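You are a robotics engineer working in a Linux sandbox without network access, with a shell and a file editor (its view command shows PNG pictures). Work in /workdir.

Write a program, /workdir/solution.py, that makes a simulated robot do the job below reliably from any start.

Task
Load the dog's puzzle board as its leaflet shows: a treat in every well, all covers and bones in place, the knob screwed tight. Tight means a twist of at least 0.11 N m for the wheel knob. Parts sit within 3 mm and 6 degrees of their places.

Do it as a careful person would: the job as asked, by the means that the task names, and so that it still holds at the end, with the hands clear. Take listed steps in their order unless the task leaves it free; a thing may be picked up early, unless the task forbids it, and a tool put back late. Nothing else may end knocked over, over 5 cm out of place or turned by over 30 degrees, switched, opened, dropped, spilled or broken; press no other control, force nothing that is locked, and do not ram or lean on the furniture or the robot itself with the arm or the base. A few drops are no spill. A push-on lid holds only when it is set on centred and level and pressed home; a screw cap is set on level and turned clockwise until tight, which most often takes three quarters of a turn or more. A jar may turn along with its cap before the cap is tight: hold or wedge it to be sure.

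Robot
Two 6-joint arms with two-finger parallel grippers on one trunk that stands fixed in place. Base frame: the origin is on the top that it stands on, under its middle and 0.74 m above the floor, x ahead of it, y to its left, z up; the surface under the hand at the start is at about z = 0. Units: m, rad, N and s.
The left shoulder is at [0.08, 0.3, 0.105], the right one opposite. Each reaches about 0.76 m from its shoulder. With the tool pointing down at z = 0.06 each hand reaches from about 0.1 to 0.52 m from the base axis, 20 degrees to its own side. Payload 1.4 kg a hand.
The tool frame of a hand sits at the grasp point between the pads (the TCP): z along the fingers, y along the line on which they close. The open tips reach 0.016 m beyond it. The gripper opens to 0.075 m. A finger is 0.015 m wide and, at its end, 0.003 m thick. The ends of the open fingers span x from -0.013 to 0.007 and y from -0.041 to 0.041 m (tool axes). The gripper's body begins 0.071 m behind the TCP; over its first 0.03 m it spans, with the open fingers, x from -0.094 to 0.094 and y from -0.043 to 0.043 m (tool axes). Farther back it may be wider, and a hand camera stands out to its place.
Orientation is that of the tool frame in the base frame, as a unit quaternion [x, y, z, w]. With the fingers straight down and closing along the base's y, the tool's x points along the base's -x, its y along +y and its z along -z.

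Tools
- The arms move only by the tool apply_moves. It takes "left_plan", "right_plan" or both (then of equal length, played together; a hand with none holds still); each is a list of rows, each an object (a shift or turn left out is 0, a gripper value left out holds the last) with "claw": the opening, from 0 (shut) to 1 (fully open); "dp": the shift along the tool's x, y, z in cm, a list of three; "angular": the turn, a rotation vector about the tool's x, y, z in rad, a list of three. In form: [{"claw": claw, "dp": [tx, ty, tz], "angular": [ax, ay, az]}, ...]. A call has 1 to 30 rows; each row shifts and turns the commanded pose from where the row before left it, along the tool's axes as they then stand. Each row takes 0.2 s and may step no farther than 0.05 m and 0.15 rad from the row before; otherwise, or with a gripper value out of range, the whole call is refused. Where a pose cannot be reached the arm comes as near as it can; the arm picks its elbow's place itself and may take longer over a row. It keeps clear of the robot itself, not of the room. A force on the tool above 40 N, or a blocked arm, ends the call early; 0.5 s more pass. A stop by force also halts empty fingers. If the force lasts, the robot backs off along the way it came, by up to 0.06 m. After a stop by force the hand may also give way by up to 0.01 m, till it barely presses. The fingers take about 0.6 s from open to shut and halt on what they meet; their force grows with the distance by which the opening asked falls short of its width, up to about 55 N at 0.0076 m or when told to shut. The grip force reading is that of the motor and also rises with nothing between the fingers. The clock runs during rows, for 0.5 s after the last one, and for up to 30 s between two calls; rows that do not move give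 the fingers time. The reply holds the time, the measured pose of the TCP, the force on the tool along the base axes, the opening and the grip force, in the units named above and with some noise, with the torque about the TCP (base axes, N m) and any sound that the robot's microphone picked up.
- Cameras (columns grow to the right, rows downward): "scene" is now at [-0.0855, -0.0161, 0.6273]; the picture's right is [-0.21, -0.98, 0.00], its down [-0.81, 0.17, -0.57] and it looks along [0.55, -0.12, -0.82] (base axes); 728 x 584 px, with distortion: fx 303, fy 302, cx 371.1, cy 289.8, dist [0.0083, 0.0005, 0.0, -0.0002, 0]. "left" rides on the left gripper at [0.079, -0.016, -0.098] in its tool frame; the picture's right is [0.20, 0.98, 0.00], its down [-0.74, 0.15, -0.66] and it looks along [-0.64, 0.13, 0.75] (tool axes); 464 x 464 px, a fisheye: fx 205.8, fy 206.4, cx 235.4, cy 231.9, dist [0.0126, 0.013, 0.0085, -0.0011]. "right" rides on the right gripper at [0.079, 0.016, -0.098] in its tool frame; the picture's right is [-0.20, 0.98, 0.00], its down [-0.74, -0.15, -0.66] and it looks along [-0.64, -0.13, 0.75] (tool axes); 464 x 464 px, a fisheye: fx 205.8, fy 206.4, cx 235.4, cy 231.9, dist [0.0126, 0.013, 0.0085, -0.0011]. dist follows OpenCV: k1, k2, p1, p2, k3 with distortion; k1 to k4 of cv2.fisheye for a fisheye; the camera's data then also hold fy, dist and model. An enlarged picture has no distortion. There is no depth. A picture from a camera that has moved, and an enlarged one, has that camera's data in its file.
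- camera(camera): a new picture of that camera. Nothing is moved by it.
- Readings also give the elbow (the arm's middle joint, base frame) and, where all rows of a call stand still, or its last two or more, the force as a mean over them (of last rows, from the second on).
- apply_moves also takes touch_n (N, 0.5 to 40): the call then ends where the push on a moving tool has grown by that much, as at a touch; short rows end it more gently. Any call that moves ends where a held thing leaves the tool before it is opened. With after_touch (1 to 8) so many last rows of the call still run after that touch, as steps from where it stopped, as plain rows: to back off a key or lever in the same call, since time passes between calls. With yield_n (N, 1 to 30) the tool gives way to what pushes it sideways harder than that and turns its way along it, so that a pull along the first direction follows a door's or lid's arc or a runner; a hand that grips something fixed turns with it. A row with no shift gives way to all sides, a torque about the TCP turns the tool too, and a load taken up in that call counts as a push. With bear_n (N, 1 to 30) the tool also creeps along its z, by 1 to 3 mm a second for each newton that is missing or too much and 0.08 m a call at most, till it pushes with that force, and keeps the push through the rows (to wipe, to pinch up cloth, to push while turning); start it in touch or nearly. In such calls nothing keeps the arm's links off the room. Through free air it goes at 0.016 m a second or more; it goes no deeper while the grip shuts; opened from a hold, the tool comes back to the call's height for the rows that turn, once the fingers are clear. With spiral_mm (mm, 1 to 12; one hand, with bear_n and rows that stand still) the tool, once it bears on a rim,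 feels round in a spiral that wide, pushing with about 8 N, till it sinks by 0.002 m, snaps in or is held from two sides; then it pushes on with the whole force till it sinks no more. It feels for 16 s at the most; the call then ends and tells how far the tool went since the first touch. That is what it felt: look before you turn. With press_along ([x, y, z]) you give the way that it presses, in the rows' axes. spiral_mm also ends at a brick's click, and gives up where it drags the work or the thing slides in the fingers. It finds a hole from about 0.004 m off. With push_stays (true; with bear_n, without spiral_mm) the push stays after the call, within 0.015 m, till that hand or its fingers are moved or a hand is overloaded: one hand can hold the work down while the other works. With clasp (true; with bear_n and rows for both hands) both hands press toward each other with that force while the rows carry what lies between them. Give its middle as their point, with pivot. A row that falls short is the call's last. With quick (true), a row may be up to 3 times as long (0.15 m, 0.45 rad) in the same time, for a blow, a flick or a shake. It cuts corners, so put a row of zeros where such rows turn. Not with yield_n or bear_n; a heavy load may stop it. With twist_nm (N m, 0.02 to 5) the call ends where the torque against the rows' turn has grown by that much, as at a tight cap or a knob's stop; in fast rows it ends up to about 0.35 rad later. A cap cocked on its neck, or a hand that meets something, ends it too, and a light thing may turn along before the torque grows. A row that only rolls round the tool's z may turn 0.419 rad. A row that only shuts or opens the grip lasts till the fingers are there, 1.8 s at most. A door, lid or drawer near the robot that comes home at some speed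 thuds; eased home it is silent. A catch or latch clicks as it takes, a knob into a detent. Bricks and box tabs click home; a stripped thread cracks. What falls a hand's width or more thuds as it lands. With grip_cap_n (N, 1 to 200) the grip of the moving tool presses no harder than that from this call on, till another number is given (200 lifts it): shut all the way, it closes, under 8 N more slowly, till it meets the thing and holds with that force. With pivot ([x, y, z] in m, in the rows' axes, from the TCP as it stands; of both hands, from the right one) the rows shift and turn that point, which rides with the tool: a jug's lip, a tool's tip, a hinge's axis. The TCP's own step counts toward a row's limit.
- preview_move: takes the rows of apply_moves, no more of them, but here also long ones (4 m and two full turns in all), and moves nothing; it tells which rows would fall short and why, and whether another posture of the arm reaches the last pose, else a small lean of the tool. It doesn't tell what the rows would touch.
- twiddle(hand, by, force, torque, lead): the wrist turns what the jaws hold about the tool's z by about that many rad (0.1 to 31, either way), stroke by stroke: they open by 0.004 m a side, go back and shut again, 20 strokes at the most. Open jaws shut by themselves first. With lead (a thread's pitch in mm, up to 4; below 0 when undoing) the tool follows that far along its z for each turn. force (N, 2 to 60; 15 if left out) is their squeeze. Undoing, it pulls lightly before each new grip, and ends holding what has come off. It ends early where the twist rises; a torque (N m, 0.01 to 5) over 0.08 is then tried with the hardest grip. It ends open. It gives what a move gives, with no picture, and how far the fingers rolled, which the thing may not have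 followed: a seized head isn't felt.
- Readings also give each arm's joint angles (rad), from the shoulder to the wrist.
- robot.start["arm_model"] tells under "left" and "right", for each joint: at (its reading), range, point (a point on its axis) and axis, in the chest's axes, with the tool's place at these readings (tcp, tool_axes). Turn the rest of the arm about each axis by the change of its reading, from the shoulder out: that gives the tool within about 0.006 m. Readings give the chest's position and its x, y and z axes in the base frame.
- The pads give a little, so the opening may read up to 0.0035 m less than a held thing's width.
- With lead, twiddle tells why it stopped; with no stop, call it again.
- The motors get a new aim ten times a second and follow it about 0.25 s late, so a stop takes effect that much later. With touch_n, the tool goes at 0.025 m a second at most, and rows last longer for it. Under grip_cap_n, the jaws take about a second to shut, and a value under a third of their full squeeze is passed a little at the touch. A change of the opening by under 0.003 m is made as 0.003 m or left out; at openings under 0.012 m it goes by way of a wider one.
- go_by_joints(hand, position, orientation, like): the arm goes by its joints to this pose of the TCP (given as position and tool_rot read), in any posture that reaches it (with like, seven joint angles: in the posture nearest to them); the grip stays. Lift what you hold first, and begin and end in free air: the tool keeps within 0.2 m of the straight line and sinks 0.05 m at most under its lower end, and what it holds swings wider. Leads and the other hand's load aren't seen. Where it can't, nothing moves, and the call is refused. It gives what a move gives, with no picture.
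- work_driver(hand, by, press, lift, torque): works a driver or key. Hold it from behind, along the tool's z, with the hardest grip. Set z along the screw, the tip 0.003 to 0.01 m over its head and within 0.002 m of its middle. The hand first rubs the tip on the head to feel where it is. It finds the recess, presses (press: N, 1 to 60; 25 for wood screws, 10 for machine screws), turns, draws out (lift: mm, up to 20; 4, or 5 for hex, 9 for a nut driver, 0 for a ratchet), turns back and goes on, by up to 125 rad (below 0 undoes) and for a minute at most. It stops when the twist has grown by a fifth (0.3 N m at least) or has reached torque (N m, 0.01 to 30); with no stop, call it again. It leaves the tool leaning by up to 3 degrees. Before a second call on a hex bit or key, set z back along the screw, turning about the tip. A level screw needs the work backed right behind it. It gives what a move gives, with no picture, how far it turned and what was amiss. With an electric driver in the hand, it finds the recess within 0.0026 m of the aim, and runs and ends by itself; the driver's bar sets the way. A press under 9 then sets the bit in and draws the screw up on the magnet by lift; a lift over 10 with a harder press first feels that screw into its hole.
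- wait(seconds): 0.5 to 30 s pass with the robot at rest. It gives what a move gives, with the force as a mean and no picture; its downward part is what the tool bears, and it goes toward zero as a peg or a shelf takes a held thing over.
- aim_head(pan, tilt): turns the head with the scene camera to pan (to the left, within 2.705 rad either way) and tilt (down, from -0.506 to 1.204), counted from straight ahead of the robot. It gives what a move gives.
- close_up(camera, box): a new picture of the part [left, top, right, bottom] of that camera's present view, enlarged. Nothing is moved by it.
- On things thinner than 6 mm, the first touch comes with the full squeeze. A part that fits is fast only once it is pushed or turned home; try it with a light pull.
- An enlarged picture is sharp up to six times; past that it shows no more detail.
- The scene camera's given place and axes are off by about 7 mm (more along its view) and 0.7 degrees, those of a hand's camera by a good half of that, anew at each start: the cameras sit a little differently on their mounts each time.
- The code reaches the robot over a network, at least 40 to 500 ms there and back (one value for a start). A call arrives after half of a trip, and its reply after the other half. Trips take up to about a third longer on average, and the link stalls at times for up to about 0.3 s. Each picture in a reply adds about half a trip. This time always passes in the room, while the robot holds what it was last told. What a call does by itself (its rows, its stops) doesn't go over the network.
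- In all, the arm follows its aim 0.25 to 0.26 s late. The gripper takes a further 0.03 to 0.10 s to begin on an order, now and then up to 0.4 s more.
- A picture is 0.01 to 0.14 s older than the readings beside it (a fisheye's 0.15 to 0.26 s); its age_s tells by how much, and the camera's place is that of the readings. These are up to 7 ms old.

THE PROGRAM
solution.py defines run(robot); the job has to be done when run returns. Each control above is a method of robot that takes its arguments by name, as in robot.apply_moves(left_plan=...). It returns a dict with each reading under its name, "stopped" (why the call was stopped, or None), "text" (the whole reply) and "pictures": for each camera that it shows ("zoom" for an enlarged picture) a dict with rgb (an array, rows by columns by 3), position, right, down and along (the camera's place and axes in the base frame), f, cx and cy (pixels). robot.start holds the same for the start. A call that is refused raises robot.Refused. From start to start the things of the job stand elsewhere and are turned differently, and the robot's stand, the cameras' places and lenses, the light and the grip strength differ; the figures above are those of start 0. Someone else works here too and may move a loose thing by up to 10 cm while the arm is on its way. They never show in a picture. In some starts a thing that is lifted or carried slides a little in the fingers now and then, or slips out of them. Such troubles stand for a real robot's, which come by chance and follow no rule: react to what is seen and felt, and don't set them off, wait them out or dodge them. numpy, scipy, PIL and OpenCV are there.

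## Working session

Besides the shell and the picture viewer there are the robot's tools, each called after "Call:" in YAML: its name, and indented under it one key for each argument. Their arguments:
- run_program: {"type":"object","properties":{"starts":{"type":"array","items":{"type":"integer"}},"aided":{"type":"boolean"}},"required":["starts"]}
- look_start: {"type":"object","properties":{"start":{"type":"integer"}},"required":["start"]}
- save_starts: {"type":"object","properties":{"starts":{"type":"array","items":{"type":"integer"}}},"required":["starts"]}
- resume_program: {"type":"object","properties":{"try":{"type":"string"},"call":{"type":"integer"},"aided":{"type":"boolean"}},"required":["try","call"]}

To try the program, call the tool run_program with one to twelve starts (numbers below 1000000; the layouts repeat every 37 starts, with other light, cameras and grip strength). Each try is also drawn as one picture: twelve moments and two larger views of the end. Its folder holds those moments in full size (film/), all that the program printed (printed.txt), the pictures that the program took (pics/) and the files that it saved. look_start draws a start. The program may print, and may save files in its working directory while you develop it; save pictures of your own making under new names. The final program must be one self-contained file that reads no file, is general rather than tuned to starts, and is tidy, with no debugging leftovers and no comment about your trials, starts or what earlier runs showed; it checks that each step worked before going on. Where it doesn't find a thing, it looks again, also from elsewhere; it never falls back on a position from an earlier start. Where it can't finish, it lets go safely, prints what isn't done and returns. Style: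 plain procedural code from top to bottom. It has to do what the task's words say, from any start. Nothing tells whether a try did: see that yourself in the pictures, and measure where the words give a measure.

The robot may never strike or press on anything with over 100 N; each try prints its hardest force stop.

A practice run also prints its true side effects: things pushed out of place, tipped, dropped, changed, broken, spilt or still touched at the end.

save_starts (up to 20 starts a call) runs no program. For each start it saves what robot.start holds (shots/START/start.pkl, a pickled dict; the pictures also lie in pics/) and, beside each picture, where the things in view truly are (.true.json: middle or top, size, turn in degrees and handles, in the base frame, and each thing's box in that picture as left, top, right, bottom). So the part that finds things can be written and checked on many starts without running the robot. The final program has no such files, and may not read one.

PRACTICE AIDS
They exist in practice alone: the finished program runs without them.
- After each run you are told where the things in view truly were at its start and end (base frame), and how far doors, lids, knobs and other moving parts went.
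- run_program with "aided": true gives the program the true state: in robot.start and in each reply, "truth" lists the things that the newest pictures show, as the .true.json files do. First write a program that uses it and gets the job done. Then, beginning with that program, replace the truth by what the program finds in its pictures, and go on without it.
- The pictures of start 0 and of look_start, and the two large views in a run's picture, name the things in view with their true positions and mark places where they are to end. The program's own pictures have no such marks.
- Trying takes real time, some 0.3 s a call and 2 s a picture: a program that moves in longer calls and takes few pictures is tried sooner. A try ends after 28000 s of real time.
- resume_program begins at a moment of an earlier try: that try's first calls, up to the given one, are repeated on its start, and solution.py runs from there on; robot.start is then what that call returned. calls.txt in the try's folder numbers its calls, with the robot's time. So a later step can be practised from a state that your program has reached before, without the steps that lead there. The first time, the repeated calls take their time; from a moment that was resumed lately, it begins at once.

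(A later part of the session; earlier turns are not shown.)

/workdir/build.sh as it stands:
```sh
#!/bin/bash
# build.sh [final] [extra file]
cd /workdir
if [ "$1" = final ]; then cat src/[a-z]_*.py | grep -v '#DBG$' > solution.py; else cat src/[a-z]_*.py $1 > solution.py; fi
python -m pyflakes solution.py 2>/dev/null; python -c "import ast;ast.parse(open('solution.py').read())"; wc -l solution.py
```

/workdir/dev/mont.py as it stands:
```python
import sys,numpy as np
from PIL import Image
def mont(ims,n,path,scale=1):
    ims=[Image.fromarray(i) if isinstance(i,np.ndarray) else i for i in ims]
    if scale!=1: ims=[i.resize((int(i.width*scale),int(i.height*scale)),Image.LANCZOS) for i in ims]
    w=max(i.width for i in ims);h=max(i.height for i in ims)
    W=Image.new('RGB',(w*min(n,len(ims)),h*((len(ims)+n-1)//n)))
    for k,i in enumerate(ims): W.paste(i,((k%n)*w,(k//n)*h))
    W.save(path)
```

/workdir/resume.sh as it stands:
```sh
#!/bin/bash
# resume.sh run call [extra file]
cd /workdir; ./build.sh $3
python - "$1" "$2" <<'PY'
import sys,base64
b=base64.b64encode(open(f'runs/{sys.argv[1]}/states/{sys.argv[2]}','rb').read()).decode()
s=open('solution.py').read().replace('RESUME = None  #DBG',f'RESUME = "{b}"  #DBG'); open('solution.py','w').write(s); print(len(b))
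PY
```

```bash
cd /workdir && ls runs | tr '\n' ' ' && ./resume.sh 018_start13 592 && cat dev/events.sh dev/brief.sh dev/exp9.py
```

```text
002_start0 003_start0 004_start0 004_start1 004_start8 005_start0 006_start0 006_start4 006_start7 007_start0 007_start1 007_start12 007_start4 007_start7 007_start8 008_start0 008_start1 008_start2 009_start0 009_start1 009_start11 009_start2 010_start0 010_start1 010_start10 011_start0 011_start10 012_start0 012_start1 012_start11 012_start2 013_start0 014_start0 015_start0 016_start0 017_start0 017_start1 017_start11 017_start2 017_start3 017_start4 017_start5 017_start6 018_start0 018_start1 018_start10 018_start11 018_start12 018_start13 018_start2 018_start3 018_start5 018_start7 018_start8 018_start9 019_start10 020_start1 020_start10 021_start0 021_start13 021_start3 022_start13 023_start0 023_start1 023_start10 023_start13 023_start14 023_start15 023_start16 023_start17 023_start18 023_start19 023_start5 023_start9 024_start19 025_start19 026_start0 027_start13 2237 solution.py
84148
#!/bin/bash
# events.sh run
for d in /workdir/runs/$1_start*; do echo "== ${d##*/}: $(awk '/ time [0-9.]* call/{sub(/ time.*/,""); name=$0; n[name]++; if(n[name]==2) printf "%s", ""} /LOST|MOVED|STUCK|NOT SEATED|BLOCKED|NO GRIP|STOPPED|UNFINISHED|TEXT/{s=$0; gsub(/ +/," ",s); printf "\n   %s:%s", name, substr(s,1,'${2:-110}')} END{printf "\n   rounds:"; for(k in n) if(n[k]>1 && k!="audit") printf " %s x%d", k, n[k]}' $d/log.txt | uniq -c | sed 's/^ *1 //' )"; done
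#!/bin/bash
# brief.sh run from-pattern [lines]
sed -n "/^$2/,\$p" /workdir/runs/$1/log.txt | grep -v "settle\|      miss\|\[ spot\|\[ near\|\[ held\|\[ check\|      board [0-9]\|spot .* scene" | cut -c1-${4:-140} | head -${3:-100}


def tip_over(S, part, turns=None, sign=None):
    global tippings
    kind = part['kind']
    costs = np.array([grip_strain(S, hand, part, part['pose']) for hand in HANDS])
    costs += np.where(abs(TILTS) > 28 * DEG, (36 * DEG - abs(TILTS)) / (3 * DEG), np.inf)[:, None]
    if turns is not None: costs += np.where(abs(np.sin(TURNS - turns)) < 0.01, 0, np.inf)
    if sign: costs += np.where(GRIPS[kind][..., 0, 2] * sign > 0, 0, np.inf)
    side, i, k = np.unravel_index(costs.argmin(), costs.shape)
    if not np.isfinite(costs.min()): log('TIP impossible', kind); return
    hand, grip = HANDS[side], GRIPS[kind][i, k]
    log('TIP', kind, hand, TILTS[i] / DEG, TURNS[k] / DEG, costs.min())
    travel(S, hand, above(S, hand, part['pose'] @ grip, LOOK), FULL_OPENING)
    if not find_again(S, hand, part) or not take_hold(S, hand, part, grip): return
    withdraw(S, hand, clearing(kind))
    real = tippings
    tippings = lambda h, kind, g: (real(h, kind, g)[0], (46 + np.sign(TILTS[i]) * STEEP_TILTS / DEG) / 3)
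    PARTS[kind].setdefault('lie', np.eye(4))
    stand_up(S, hand)
    tippings = real
    put_aside(S, hand)


def truth_of(S, sort):
    log('TRUTH', [(np.round(np.array(t['centre']) / MM), np.round(np.array(t['size']) / MM)) for t in S['now'].get('truth', []) if t['name'].endswith(sort)][:2 if sort != 'treat' else 7])


def run(robot):
    S = dict(robot=robot, now=robot.start, errors={hand: ERRORS_MEAN.copy() for hand in HANDS}, places=places(),
             shunned={hand: [] for hand in HANDS}, board=None, parts=[], held=None, out=None, tight=False,
             dice=np.random.default_rng(0))
    prepare(S)
    for sort, turns, twice in (('cup', None, 0), ('bone', 0, 0), ('slider', 0, 0), ('knob', None, 0), ('treat', None, 0), ('bone', np.pi / 2, 0),
                               ('slider', np.pi / 2, 0), ('knob', None, 1), ('cup', None, 1)):
        checkpoint(S, 'EXP ' + sort)
        place = next(p for p in S['places'] if p['kind'] == sort)
        ups = sorted([p for p in loose_ones(S, sort) if p['kind'] == sort], key=lambda p: min(distance(p['pose'][:2, 3], (0.3, y)) for y in (-0.25, 0.25)))
        if not ups: continue
        tip_over(S, ups[0], turns)
        survey(S)
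        fallen = [p for p in loose_ones(S, sort) if p['kind'] in FALLS]
        if twice and fallen:
            tip_over(S, fallen[0], None, 1)
            survey(S)
        for _ in range(5):
            fallen = [p for p in loose_ones(S, sort) if p['kind'] in FALLS]
            log('STATE', [p['kind'] for p in loose_ones(S, sort)], 'missing', missing(S, sort))
            if not fallen: break
            try: attempt(S, place)
            except Unfinished as e: log('UNFINISHED', e); break
            if missing(S, sort): survey(S)
    park(S, S['out']) if S['out'] else None
    log('END', S['now']['time_s'], time.process_time())
```

Call:
resume_program:
  try: "018_start13"
  call: 592
  aided: true

```text
start 13: the program ran to its end; ended at 1160 s after 93 calls; force stops 0; side effects: none; picture: runs/028_start13/film.png
truly, at the start (base frame, m): puzzle board middle [0.195, -0.016, 0.033], turned 104.0 degrees; dog treat middle [0.462, 0.333, 0.01], turned -64.0 degrees; dog treat middle [0.493, 0.379, 0.01], turned -41.0 degrees; dog treat middle [0.469, 0.428, 0.01], turned -18.0 degrees; dog treat middle [0.415, 0.432, 0.01], turned 5.0 degrees; dog treat middle [0.384, 0.387, 0.01], turned 28.0 degrees; dog treat middle [0.408, 0.337, 0.01], turned 51.0 degrees; dog treat middle [0.439, 0.383, 0.01], turned 74.0 degrees; puzzle wheel middle [0.511, -0.317, 0.011], turned -66.0 degrees; hiding cup middle [0.464, 0.172, 0.021], turned -74.0 degrees; hiding cup middle [0.245, 0.231, 0.021], turned 11.0 degrees; puzzle slider middle [0.424, 0.076, 0.014], turned 102.0 degrees; locking bone middle [0.241, -0.245, 0.011], turned -72.0 degrees; puzzle slider middle [0.401, -0.122, 0.014], turned -125.0 degrees; locking bone middle [0.513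, 0.082, 0.011], turned 124.0 degrees; wheel knob middle [0.368, 0.006, 0.011], turned 49.0 degrees
truly, at the end (base frame, m): puzzle board middle [0.195, -0.016, 0.033], turned 104.0 degrees; puzzle wheel middle [0.217, -0.105, 0.044], turned 105.0 degrees; hiding cup middle [0.234, 0.001, 0.047], turned -71.0 degrees; hiding cup middle [0.152, -0.019, 0.047], turned 14.0 degrees; puzzle slider middle [0.153, 0.043, 0.04], turned 104.0 degrees; locking bone middle [0.204, 0.057, 0.037], turned 104.0 degrees; puzzle slider middle [0.139, 0.101, 0.04], turned 104.0 degrees; locking bone middle [0.192, 0.112, 0.037], turned 104.0 degrees; wheel knob middle [0.217, -0.105, 0.066], turned 50.0 degrees
```

```bash
cd /workdir && grep -v "settle\|      miss\|\[ spot\|\[ near\|\[ held\|\[ check\|      board [0-9]" runs/028_start13/log.txt | cut -c1-170 | head -80; ./resume.sh 018_start0 470
```

```text
bone 1 time 1008.2 call 592
   WHEEL 1015.0 592 [(105.0, [0.217, -0.105, 0.044])]
  board from head 0.8
  survey board vs [-12.0, -1.8, 0.0, -1.8] tray [435. 370.] 114.0
    spot bone scene [495.6  68. ] 0.0 fit 1.0 vs [-8.1, -10.9, -0.7, -1.5]
    spot bone scene [ 288.4 -200.8] 0.0 fit 0.36 vs [-2.4, -3.7, 1.0, 87.5]
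    spot bone on its side scene [ 288.4 -200.8] 0.0 fit 0.79 vs [-14.3, -6.5, 0.5, -91.9]
    spot bone on its end scene [ 288.4 -200.8] 0.0 fit 0.98 vs [-17.2, -4.7, 0.7, 88.6]
  walls (np.float64(-0.8), np.float64(0.545000000000001))
  survey found {'treat': 7, 'wheel': 1, 'knob': 1, 'cup': 2, 'slider': 2, 'bone': 1, 'bone on its end': 1}
     check scene bone 1 0.1 [-1.13  3.95 -0.01 -0.   -0.01  0.71] vs [-102.5, 240.5, 26.0, -51.1]
  plan bone on its end left 2.34 tilt 35.0 turn 180.0 from [ 276.79 -192.7     0.65] via False
    travel left risk 18.04 height 0.06 in 0.5
    spot bone left [ 276.79 -192.7 ] 0.65 fit 0.17 vs [-17.4, -5.3, 1.4, 5.0]
    spot bone on its side left [ 276.79 -192.7 ] 0.65 fit 0.2 vs [-11.9, -20.9, -0.6, 8.5]
    spot bone on its end left [ 276.79 -192.7 ] 0.65 fit 0.97 vs [-15.9, -3.3, -0.0, 88.3]
    near look 0.95 [0.66 0.89 0.38] vs [-15.3, -2.4, 0.4, 88.5]
    gripped 38.0 17.3
   stand up bone on its end 0.79 at [333.97   6.87  32.8 ] lean 9.15 tilt 46.0
    travel left risk 0.0 height 0.12 in 0.0
bone 1 time 1052.6 call 614
  board from head 0.8
  survey board vs [-12.0, -1.8, 0.0, -1.8] tray [435. 370.] 114.0
    spot bone scene [319.2 -16. ] 0.0 fit 1.0 vs [-11.8, -6.3, 0.1, -1.3]
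    spot bone scene [495.6  68. ] 0.0 fit 1.0 vs [-8.1, -10.9, -0.7, -1.5]
  walls (np.float64(-0.8), np.float64(0.545000000000001))
  survey found {'treat': 7, 'wheel': 1, 'knob': 1, 'cup': 2, 'slider': 2, 'bone': 2}
     check scene bone 1 0.1 [-0.77  3.95 -0.01 -0.   -0.01  0.79] vs [-142.6, 60.8, 26.0, -40.0]
  plan bone right 0.22 tilt 0.0 turn -0.0 from [322.17 -14.34   0.06] via False
    travel right risk 0.0 height 0.06 in 0.5
    spot bone right [323.77 -15.54] 0.0 fit 0.99 vs [-13.2, -6.3, 1.5, -1.3]
    near look 1.0 [-0.12 -0.46  0.31] vs [-13.4, -6.8, 1.8, -1.3]
    gripped 50.2 17.1
    travel right risk 0.0 height 0.12 in 0.0
      held 0.98 [ 0.21 -0.19 -0.26  0.01  0.49  0.28]
     miss [-0.24 -1.99 16.77 -0.03  0.32 -0.19]
      held 0.99 [ 0.05 -0.02 -0.05 -0.11 -0.15 -0.05]
     miss [-0.57 -0.13 -0.33 -0.04  0.1  -0.15]
      pressed [-0.86 -0.07  6.64] [1.3, 2.0, 2.0]
      held 0.98 [ 0.06  0.05 -0.15 -0.02 -0.01  0.  ]
     miss [ 0.63  1.29  1.11 -0.29 -0.4  -0.04]
     check right bone 1 0.99 [ 0.51  1.42  0.64  0.    0.22 -0.16] vs [-10.4, -1.9, 1.3, -2.1]
bone 2 time 1101.1 call 646
  plan bone left 3.48 tilt 23.0 turn 180.0 from [504.92  71.15  -0.7 ] via False
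    travel left risk 12.97 height 0.06 in 0.5
    spot bone left [500.92  69.95] 0.0 fit 1.0 vs [-11.7, -11.7, 0.9, -1.6]
    near look 0.97 [0.09 1.19 0.42] vs [-11.6, -10.5, 1.3, -1.6]
    gripped 50.2 16.9
    travel left risk 0.0 height 0.06 in 0.0
      held search
      held 0.69 [-0.35 -0.27 -0.31  0.05  1.61 -0.64]
     miss [ 2.27  0.24 15.31  0.5  -1.66  0.32]
      held search
      held 0.59 [0.05 0.01 0.06 0.12 0.   0.12]
     miss [ 0.58 -0.22 -0.   -0.19  0.06  0.02]
      pressed [ 0.58 -0.6   6.92] [0.2, 2.2, 5.6]
      held search
      held 0.43 [ 0.75  0.06  0.23 -0.    0.79 -0.48]
     miss [-1.77 -0.17  1.43 -0.06  0.97  0.06]
     check left bone 2 0.84 [-1.28 -0.29  0.65  0.07 -0.16  0.29] vs [-9.6, -1.5, 0.9, -1.7]
audit time 1148.3 call 673
  board from head 0.75
  survey board vs [-11.9, -1.7, 0.0, -1.8] tray [435. 370.] 114.0
  walls (np.float64(-0.8), np.float64(0.545000000000001))
  survey found {'treat': 7, 'wheel': 1, 'knob': 1, 'cup': 2, 'slider': 2, 'bone': 2}
     check scene wheel 0.96 [ 0.3   0.72  0.23 -0.03  0.03  1.55] vs [-15.3, -2.5, 0.2, -1.3]
     check scene knob 1.0 [-0.37 -0.13  0.01 -0.04  0.07 -0.  ] vs [-14.3, -3.0, 0.0, 0.0]
     covers 0.97 [-0.89  0.58 -0.12  0.06 -0.1   0.  ]
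     check scene cup 1 1.0 [0. 0. 0. 0. 0. 0.] vs [-11.7, 0.2, 0.0, 0.0]
     covers 0.9 [-0.76  0.6  -0.18  0.14 -0.18  0.  ]
     check scene cup 2 1.0 [0. 0. 0. 0. 0. 0.] vs [-11.6, -2.1, 0.0, 0.0]
     covers 1.0 [ 0.    0.46 -0.    0.    0.    0.25]
     check scene slider 1 1.0 [0. 0. 0. 0. 0. 0.] vs [-10.2, 0.1, 0.0, -1.8]
     covers 1.0 [ 0.    0.52 -0.    0.   -0.   -0.11]
     check scene slider 2 1.0 [0. 0. 0. 0. 0. 0.] vs [-8.4, -1.2, 0.0, -1.8]
     check scene bone 1 0.89 [ 0.56  1.35  0.12  0.03 -0.04 -0.21] vs [-10.4, -2.3, 0.1, -2.0]
     check scene bone 2 0.98 [-1.39 -0.46  0.07  0.01 -0.16  0.26] vs [-8.4, -2.1, 0.1, -1.6]
END 1155.3 19.06
2237 solution.py
92332
```

Call:
resume_program:
  try: "018_start0"
  call: 470
  aided: true

```text
start 0: the program ran to its end; ended at 1218 s after 265 calls; force stops 0; side effects: none; picture: runs/029_start0/film.png
truly, at the start (base frame, m): puzzle board middle [0.36, -0.04, 0.033], turned -90.0 degrees; dog treat middle [0.381, 0.206, 0.01], turned -89.0 degrees; dog treat middle [0.428, 0.235, 0.01], turned -66.0 degrees; dog treat middle [0.427, 0.29, 0.01], turned -43.0 degrees; dog treat middle [0.379, 0.316, 0.01], turned -20.0 degrees; dog treat middle [0.332, 0.288, 0.01], turned 3.0 degrees; dog treat middle [0.333, 0.233, 0.01], turned 26.0 degrees; dog treat middle [0.38, 0.261, 0.01], turned 49.0 degrees; puzzle wheel middle [0.487, -0.388, 0.011], turned -97.0 degrees; hiding cup middle [0.445, -0.269, 0.021], turned 136.0 degrees; hiding cup middle [0.508, 0.014, 0.021], turned -22.0 degrees; puzzle slider middle [0.34, -0.298, 0.014], turned 112.0 degrees; locking bone middle [0.224, -0.284, 0.011], turned -40.0 degrees; puzzle slider middle [0.516, -0.09, 0.014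], turned -35.0 degrees; locking bone middle [0.332, -0.423, 0.011], turned 83.0 degrees; wheel knob middle [0.127, -0.138, 0.011], turned -36.0 degrees
truly, at the end (base frame, m): puzzle board middle [0.36, -0.04, 0.033], turned -90.0 degrees; dog treat middle [0.385, -0.106, 0.018], turned -134.0 degrees; dog treat middle [0.387, -0.166, 0.018], turned -107.0 degrees; puzzle wheel middle [0.359, 0.052, 0.044], turned -90.0 degrees; hiding cup middle [0.402, -0.047, 0.047], turned 39.0 degrees; hiding cup middle [0.317, -0.048, 0.047], turned -145.0 degrees; puzzle slider middle [0.386, -0.107, 0.04], turned 90.0 degrees; locking bone middle [0.333, -0.167, 0.037], turned -90.0 degrees; puzzle slider middle [0.387, -0.165, 0.04], turned -90.0 degrees; locking bone middle [0.333, -0.107, 0.037], turned 90.0 degrees; wheel knob middle [0.36, 0.052, 0.066], turned -121.0 degrees
```

```bash
cd /workdir && cat dev/show2.py dev/lib.py dev/fall_eval.py && grep -n "spot .* scene" runs/023_start10/log.txt | head -50 | cut -c1-150
```

```text
# show2.py run:tags:kind:first:count ...
import sys; sys.path.insert(0,'/workdir/dev')
from lib import *
ims=[]
for a in sys.argv[1:]:
    run,tags,kind,first,count=a.split(':')
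    for d in [d for d in kept(run,*tags.split(',')) if d['n']>=int(first) and (kind=='any' or d.get('kind')==kind)][:int(count)]:
        p=pic_of(d)
        if 'kind' in d: ims.append(draw(p,d['kind'],d['T'],3,f"{run[4:]} {d['tag']} {d['n']} {d['fit']:.2f}"))
        else: ims.append(drawb(p,d.get('board'),f"{run[4:]} {d['tag']} {d['n']}"))
ims=[cv2.resize(im,(464,464*im.shape[0]//im.shape[1])) for im in ims]
cols=4 if len(ims)>6 else 3
H=max(im.shape[0] for im in ims); out=np.zeros((H*((len(ims)+cols-1)//cols),464*cols,3),np.uint8)
for k,im in enumerate(ims): out[H*(k//cols):H*(k//cols)+im.shape[0],464*(k%cols):464*(k%cols+1)]=im
cv2.imwrite('/workdir/pics/show.png',out[...,::-1]); print(len(ims))
import sys,glob; sys.path.insert(0,'/workdir/dev')
exec(''.join(open(f).read() for f in sorted(glob.glob('/workdir/src/[a-z]_*.py'))))
from mont import mont
np.set_printoptions(linewidth=220,suppress=True,precision=2)
def log(*w): pass
def keep(*a,**k): pass
def kept(run,*tags):
    out=[]
    with open(f'/workdir/runs/{run}/kept.pkl','rb') as f:
        while True:
            try: d=pickle.load(f)
            except EOFError: return out
            if not tags or d['tag'] in tags: d['run']=run; out.append(d)
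def pic_of(d):
    raw=dict(d['raw']); raw['rgb']=cv2.imdecode(raw['rgb'],1); p=develop(raw,d['gains'],d['pose'],d.get('near_fingers') or ())
    if d.get('board_pose') is not None: p['board_pose']=d['board_pose']
    return p
def dots(im,uv,c):
    for u in uv: cv2.circle(im,tuple(int(round(x)) for x in u),0,c,1)
def draw(pic,kind,P,reach=3,text=''):
    im=np.clip(pic['rgb'],0,255).astype(np.uint8).copy(); T=inv(pic['pose'])@P
    _,uv,n=part_outline(pic,kind,T); pts,seen,n,w=part_edges(pic,kind,T,reach)
    dots(im,uv,(0,255,255)); dots(im,seen,(255,255,0)); cv2.putText(im,text,(5,20),0,.6,(255,255,255),2)
    return im
def drawb(pic,T,text=''):
    im=np.clip(pic['rgb'],0,255).astype(np.uint8).copy()
    if T is not None: dots(im,board_outline(pic,T)[1],(0,255,255)); dots(im,board_edges(pic,T,2)[1],(255,0,0))
    cv2.putText(im,text,(5,20),0,.6,(255,255,255),2); return im
import zlib
def state(run,n): return pickle.loads(zlib.decompress(open(f'/workdir/runs/{run}/states/{n}','rb').read()))
import sys; sys.path.insert(0,'/workdir/dev')
from lib import *
import glob
for pat in sys.argv[1:]:
  for r in sorted(glob.glob(f'/workdir/runs/{pat}')):
    r=r.split('/')[-1]; seen=set()
    for d in kept(r,'spot'):
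        if d['kind'] in SORTS and d['kind']!='wheel' and d['fit']<0.85 and 'xy' in d:
            key=(d['kind'],d.get('hand'),tuple(np.round(d['xy']/0.01)))
            if key in seen: continue
            seen.add(key); p=pic_of(d)
            f={k:fit_standing(p,k,d['xy'],d['z'])[1] for k in FALLS if sort_of(k)==d['kind']}
            if max(f.values())-0.12>min(d['fit'],0.6)-0.1 and max(f.values())>0.5: print(r,d['n'],d.get('hand'),d['kind'],(d['xy']/MM).round(),round(d['z']/MM),round(d['fit'],2),{k[-4:]:round(v,2) for k,v in f.items()})
    print(r,len(seen))
3:    spot treat scene [324. 288.] 4.0 fit 1.0 vs [6.8, 8.0, 5.6, 0.0]
4:    spot treat scene [268. 302.] 4.0 fit 1.0 vs [4.6, 7.7, 5.5, 0.0]
5:    spot treat scene [254. 358.] 4.0 fit 0.97 vs [4.1, 9.2, 5.6, 0.0]
6:    spot treat scene [310. 342.] 4.0 fit 0.98 vs [5.7, 10.0, 4.9, 0.0]
7:    spot treat scene [364. 326.] 4.0 fit 0.99 vs [8.1, 10.5, 4.8, 0.0]
8:    spot treat scene [352. 382.] 4.0 fit 0.98 vs [5.7, 10.3, 6.1, 0.0]
9:    spot treat scene [296. 398.] 4.0 fit 0.97 vs [5.1, 10.5, 5.1, 0.0]
10:    spot wheel scene [ 613.8 -335. ] 0.0 fit 0.64 vs [20.7, -6.5, 4.9, -1.7]
12:    spot knob scene [ 246. -310.] 0.0 fit 0.82 vs [8.3, -4.6, 8.3, 0.0]
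13:    spot knob on its side scene [ 246. -310.] 0.0 fit 0.68 vs [8.3, -4.3, 1.3, -125.4]
14:    spot knob on its head scene [ 246. -310.] 0.0 fit 0.79 vs [6.3, -2.7, 5.3, 0.0]
15:    spot cup scene [528. -85.] 0.0 fit 0.43 vs [17.1, 0.4, 3.1, 0.0]
17:    spot cup on its side scene [528. -85.] 0.0 fit 0.6 vs [16.3, 0.3, 2.4, -96.2]
19:    spot cup on its head scene [528. -85.] 0.0 fit 0.22 vs [11.2, 3.8, 0.7, 0.0]
20:    spot cup scene [512.6 341.8] 0.0 fit 0.45 vs [12.8, 12.9, 5.6, 0.0]
22:    spot cup on its side scene [512.6 341.8] 0.0 fit 0.39 vs [15.1, 12.7, 0.3, -142.3]
23:    spot cup on its head scene [512.6 341.8] 0.0 fit 0.25 vs [6.7, 12.5, 1.6, 0.0]
24:    spot cup scene [547.8 361.6] 0.0 fit 0.43 vs [13.9, 13.5, 4.6, 0.0]
26:    spot cup on its side scene [547.8 361.6] 0.0 fit 0.44 vs [14.9, 12.5, 0.3, -142.1]
27:    spot cup on its head scene [547.8 361.6] 0.0 fit 0.24 vs [10.1, 7.3, 0.6, 0.0]
28:    spot cup scene [ 679.8 -113.6] 0.0 fit 0.24 vs [131.4, -32.0, -0.8, 0.0]
30:    spot cup on its side scene [ 679.8 -113.6] 0.0 fit 0.23 vs [130.8, -26.1, -0.3, -73.3]
31:    spot cup on its head scene [ 679.8 -113.6] 0.0 fit 0.25 vs [126.2, -36.8, 1.9, 0.0]
32:    spot cup scene [ 620.4 -109.2] 0.0 fit 0.16 vs [132.1, -13.7, -0.6, 0.0]
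34:    spot cup on its side scene [ 620.4 -109.2] 0.0 fit 0.27 vs [127.5, -18.4, -1.2, 111.4]
35:    spot cup on its head scene [ 620.4 -109.2] 0.0 fit 0.17 vs [123.6, -33.1, -0.3, 0.0]
36:    spot cup scene [671.  108.6] 0.0 fit 0.22 vs [171.8, 206.6, -2.2, 0.0]
38:    spot cup on its side scene [671.  108.6] 0.0 fit 0.23 vs [164.9, 213.3, 0.0, -47.9]
39:    spot cup on its head scene [671.  108.6] 0.0 fit 0.19 vs [160.9, 204.7, -0.3, 0.0]
40:    spot slider scene [ 186. -149.] 0.0 fit 0.5 vs [9.7, -5.0, 0.1, 0.1]
42:    spot slider on its side scene [ 186. -149.] 0.0 fit 0.5 vs [-0.0, 4.1, 0.2, -89.9]
44:    spot slider on its end scene [ 186. -149.] 0.0 fit 0.82 vs [0.7, 0.5, 1.7, -90.0]
45:    spot slider scene [ 327. -341.] 0.0 fit 0.51 vs [14.8, -6.9, 2.4, 0.5]
47:    spot slider on its side scene [ 327. -341.] 0.0 fit 0.17 vs [6.2, -1.1, 0.5, -12.0]
48:    spot slider on its end scene [ 327. -341.] 0.0 fit 0.27 vs [9.4, -5.3, 0.2, 0.5]
49:    spot bone scene [ 456.4 -228.8] 0.0 fit 0.76 vs [11.4, -2.0, 9.8, 0.9]
50:    spot bone on its side scene [ 456.4 -228.8] 0.0 fit 0.28 vs [10.7, 0.1, 0.5, 1.6]
51:    spot bone on its end scene [ 456.4 -228.8] 0.0 fit 0.19 vs [-2.2, -10.4, 0.2, 74.9]
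52:    spot bone scene [ 431.2 -438.8] 0.0 fit 0.59 vs [15.1, -7.8, 7.6, 1.3]
54:    spot bone on its side scene [ 431.2 -438.8] 0.0 fit 0.6 vs [13.9, -6.1, -0.9, -179.5]
56:    spot bone on its end scene [ 431.2 -438.8] 0.0 fit 0.26 vs [-7.9, -5.2, -0.0, -89.9]
129:    spot treat scene [268. 290.] 4.0 fit 1.0 vs [7.6, -1.7, -0.7, 0.0]
130:    spot treat scene [322. 274.] 4.0 fit 1.0 vs [8.4, -1.4, -0.6, 0.0]
131:    spot treat scene [308. 328.] 4.0 fit 0.99 vs [8.3, -0.1, -1.9, 0.0]
132:    spot treat scene [362. 314.] 4.0 fit 1.0 vs [9.2, 0.2, -1.7, 0.0]
133:    spot treat scene [254. 344.] 4.0 fit 0.98 vs [7.7, -1.1, -0.8, 0.0]
134:    spot treat scene [348. 366.] 4.0 fit 0.94 vs [6.9, -1.2, 0.1, 0.0]
135:    spot treat scene [294. 382.] 4.0 fit 0.97 vs [8.4, -0.4, -1.9, 0.0]
136:    spot wheel scene [ 595.2 -328.8] 0.0 fit 0.99 vs [10.3, 0.2, 0.9, 0.1]
137:    spot knob scene [ 244. -304.] 0.0 fit 0.98 vs [11.0, -2.5, -0.3, 0.0]
```

```bash
cd /workdir && ./build.sh && ls runs/029_start0 && df -h /workdir | tail -1
```

```text
2237 solution.py
calls.txt
film
film.png
kept.pkl
log.txt
pics
printed.txt
solution.py
states
/dev/vda        252G  8.9G   73G  11% /
```

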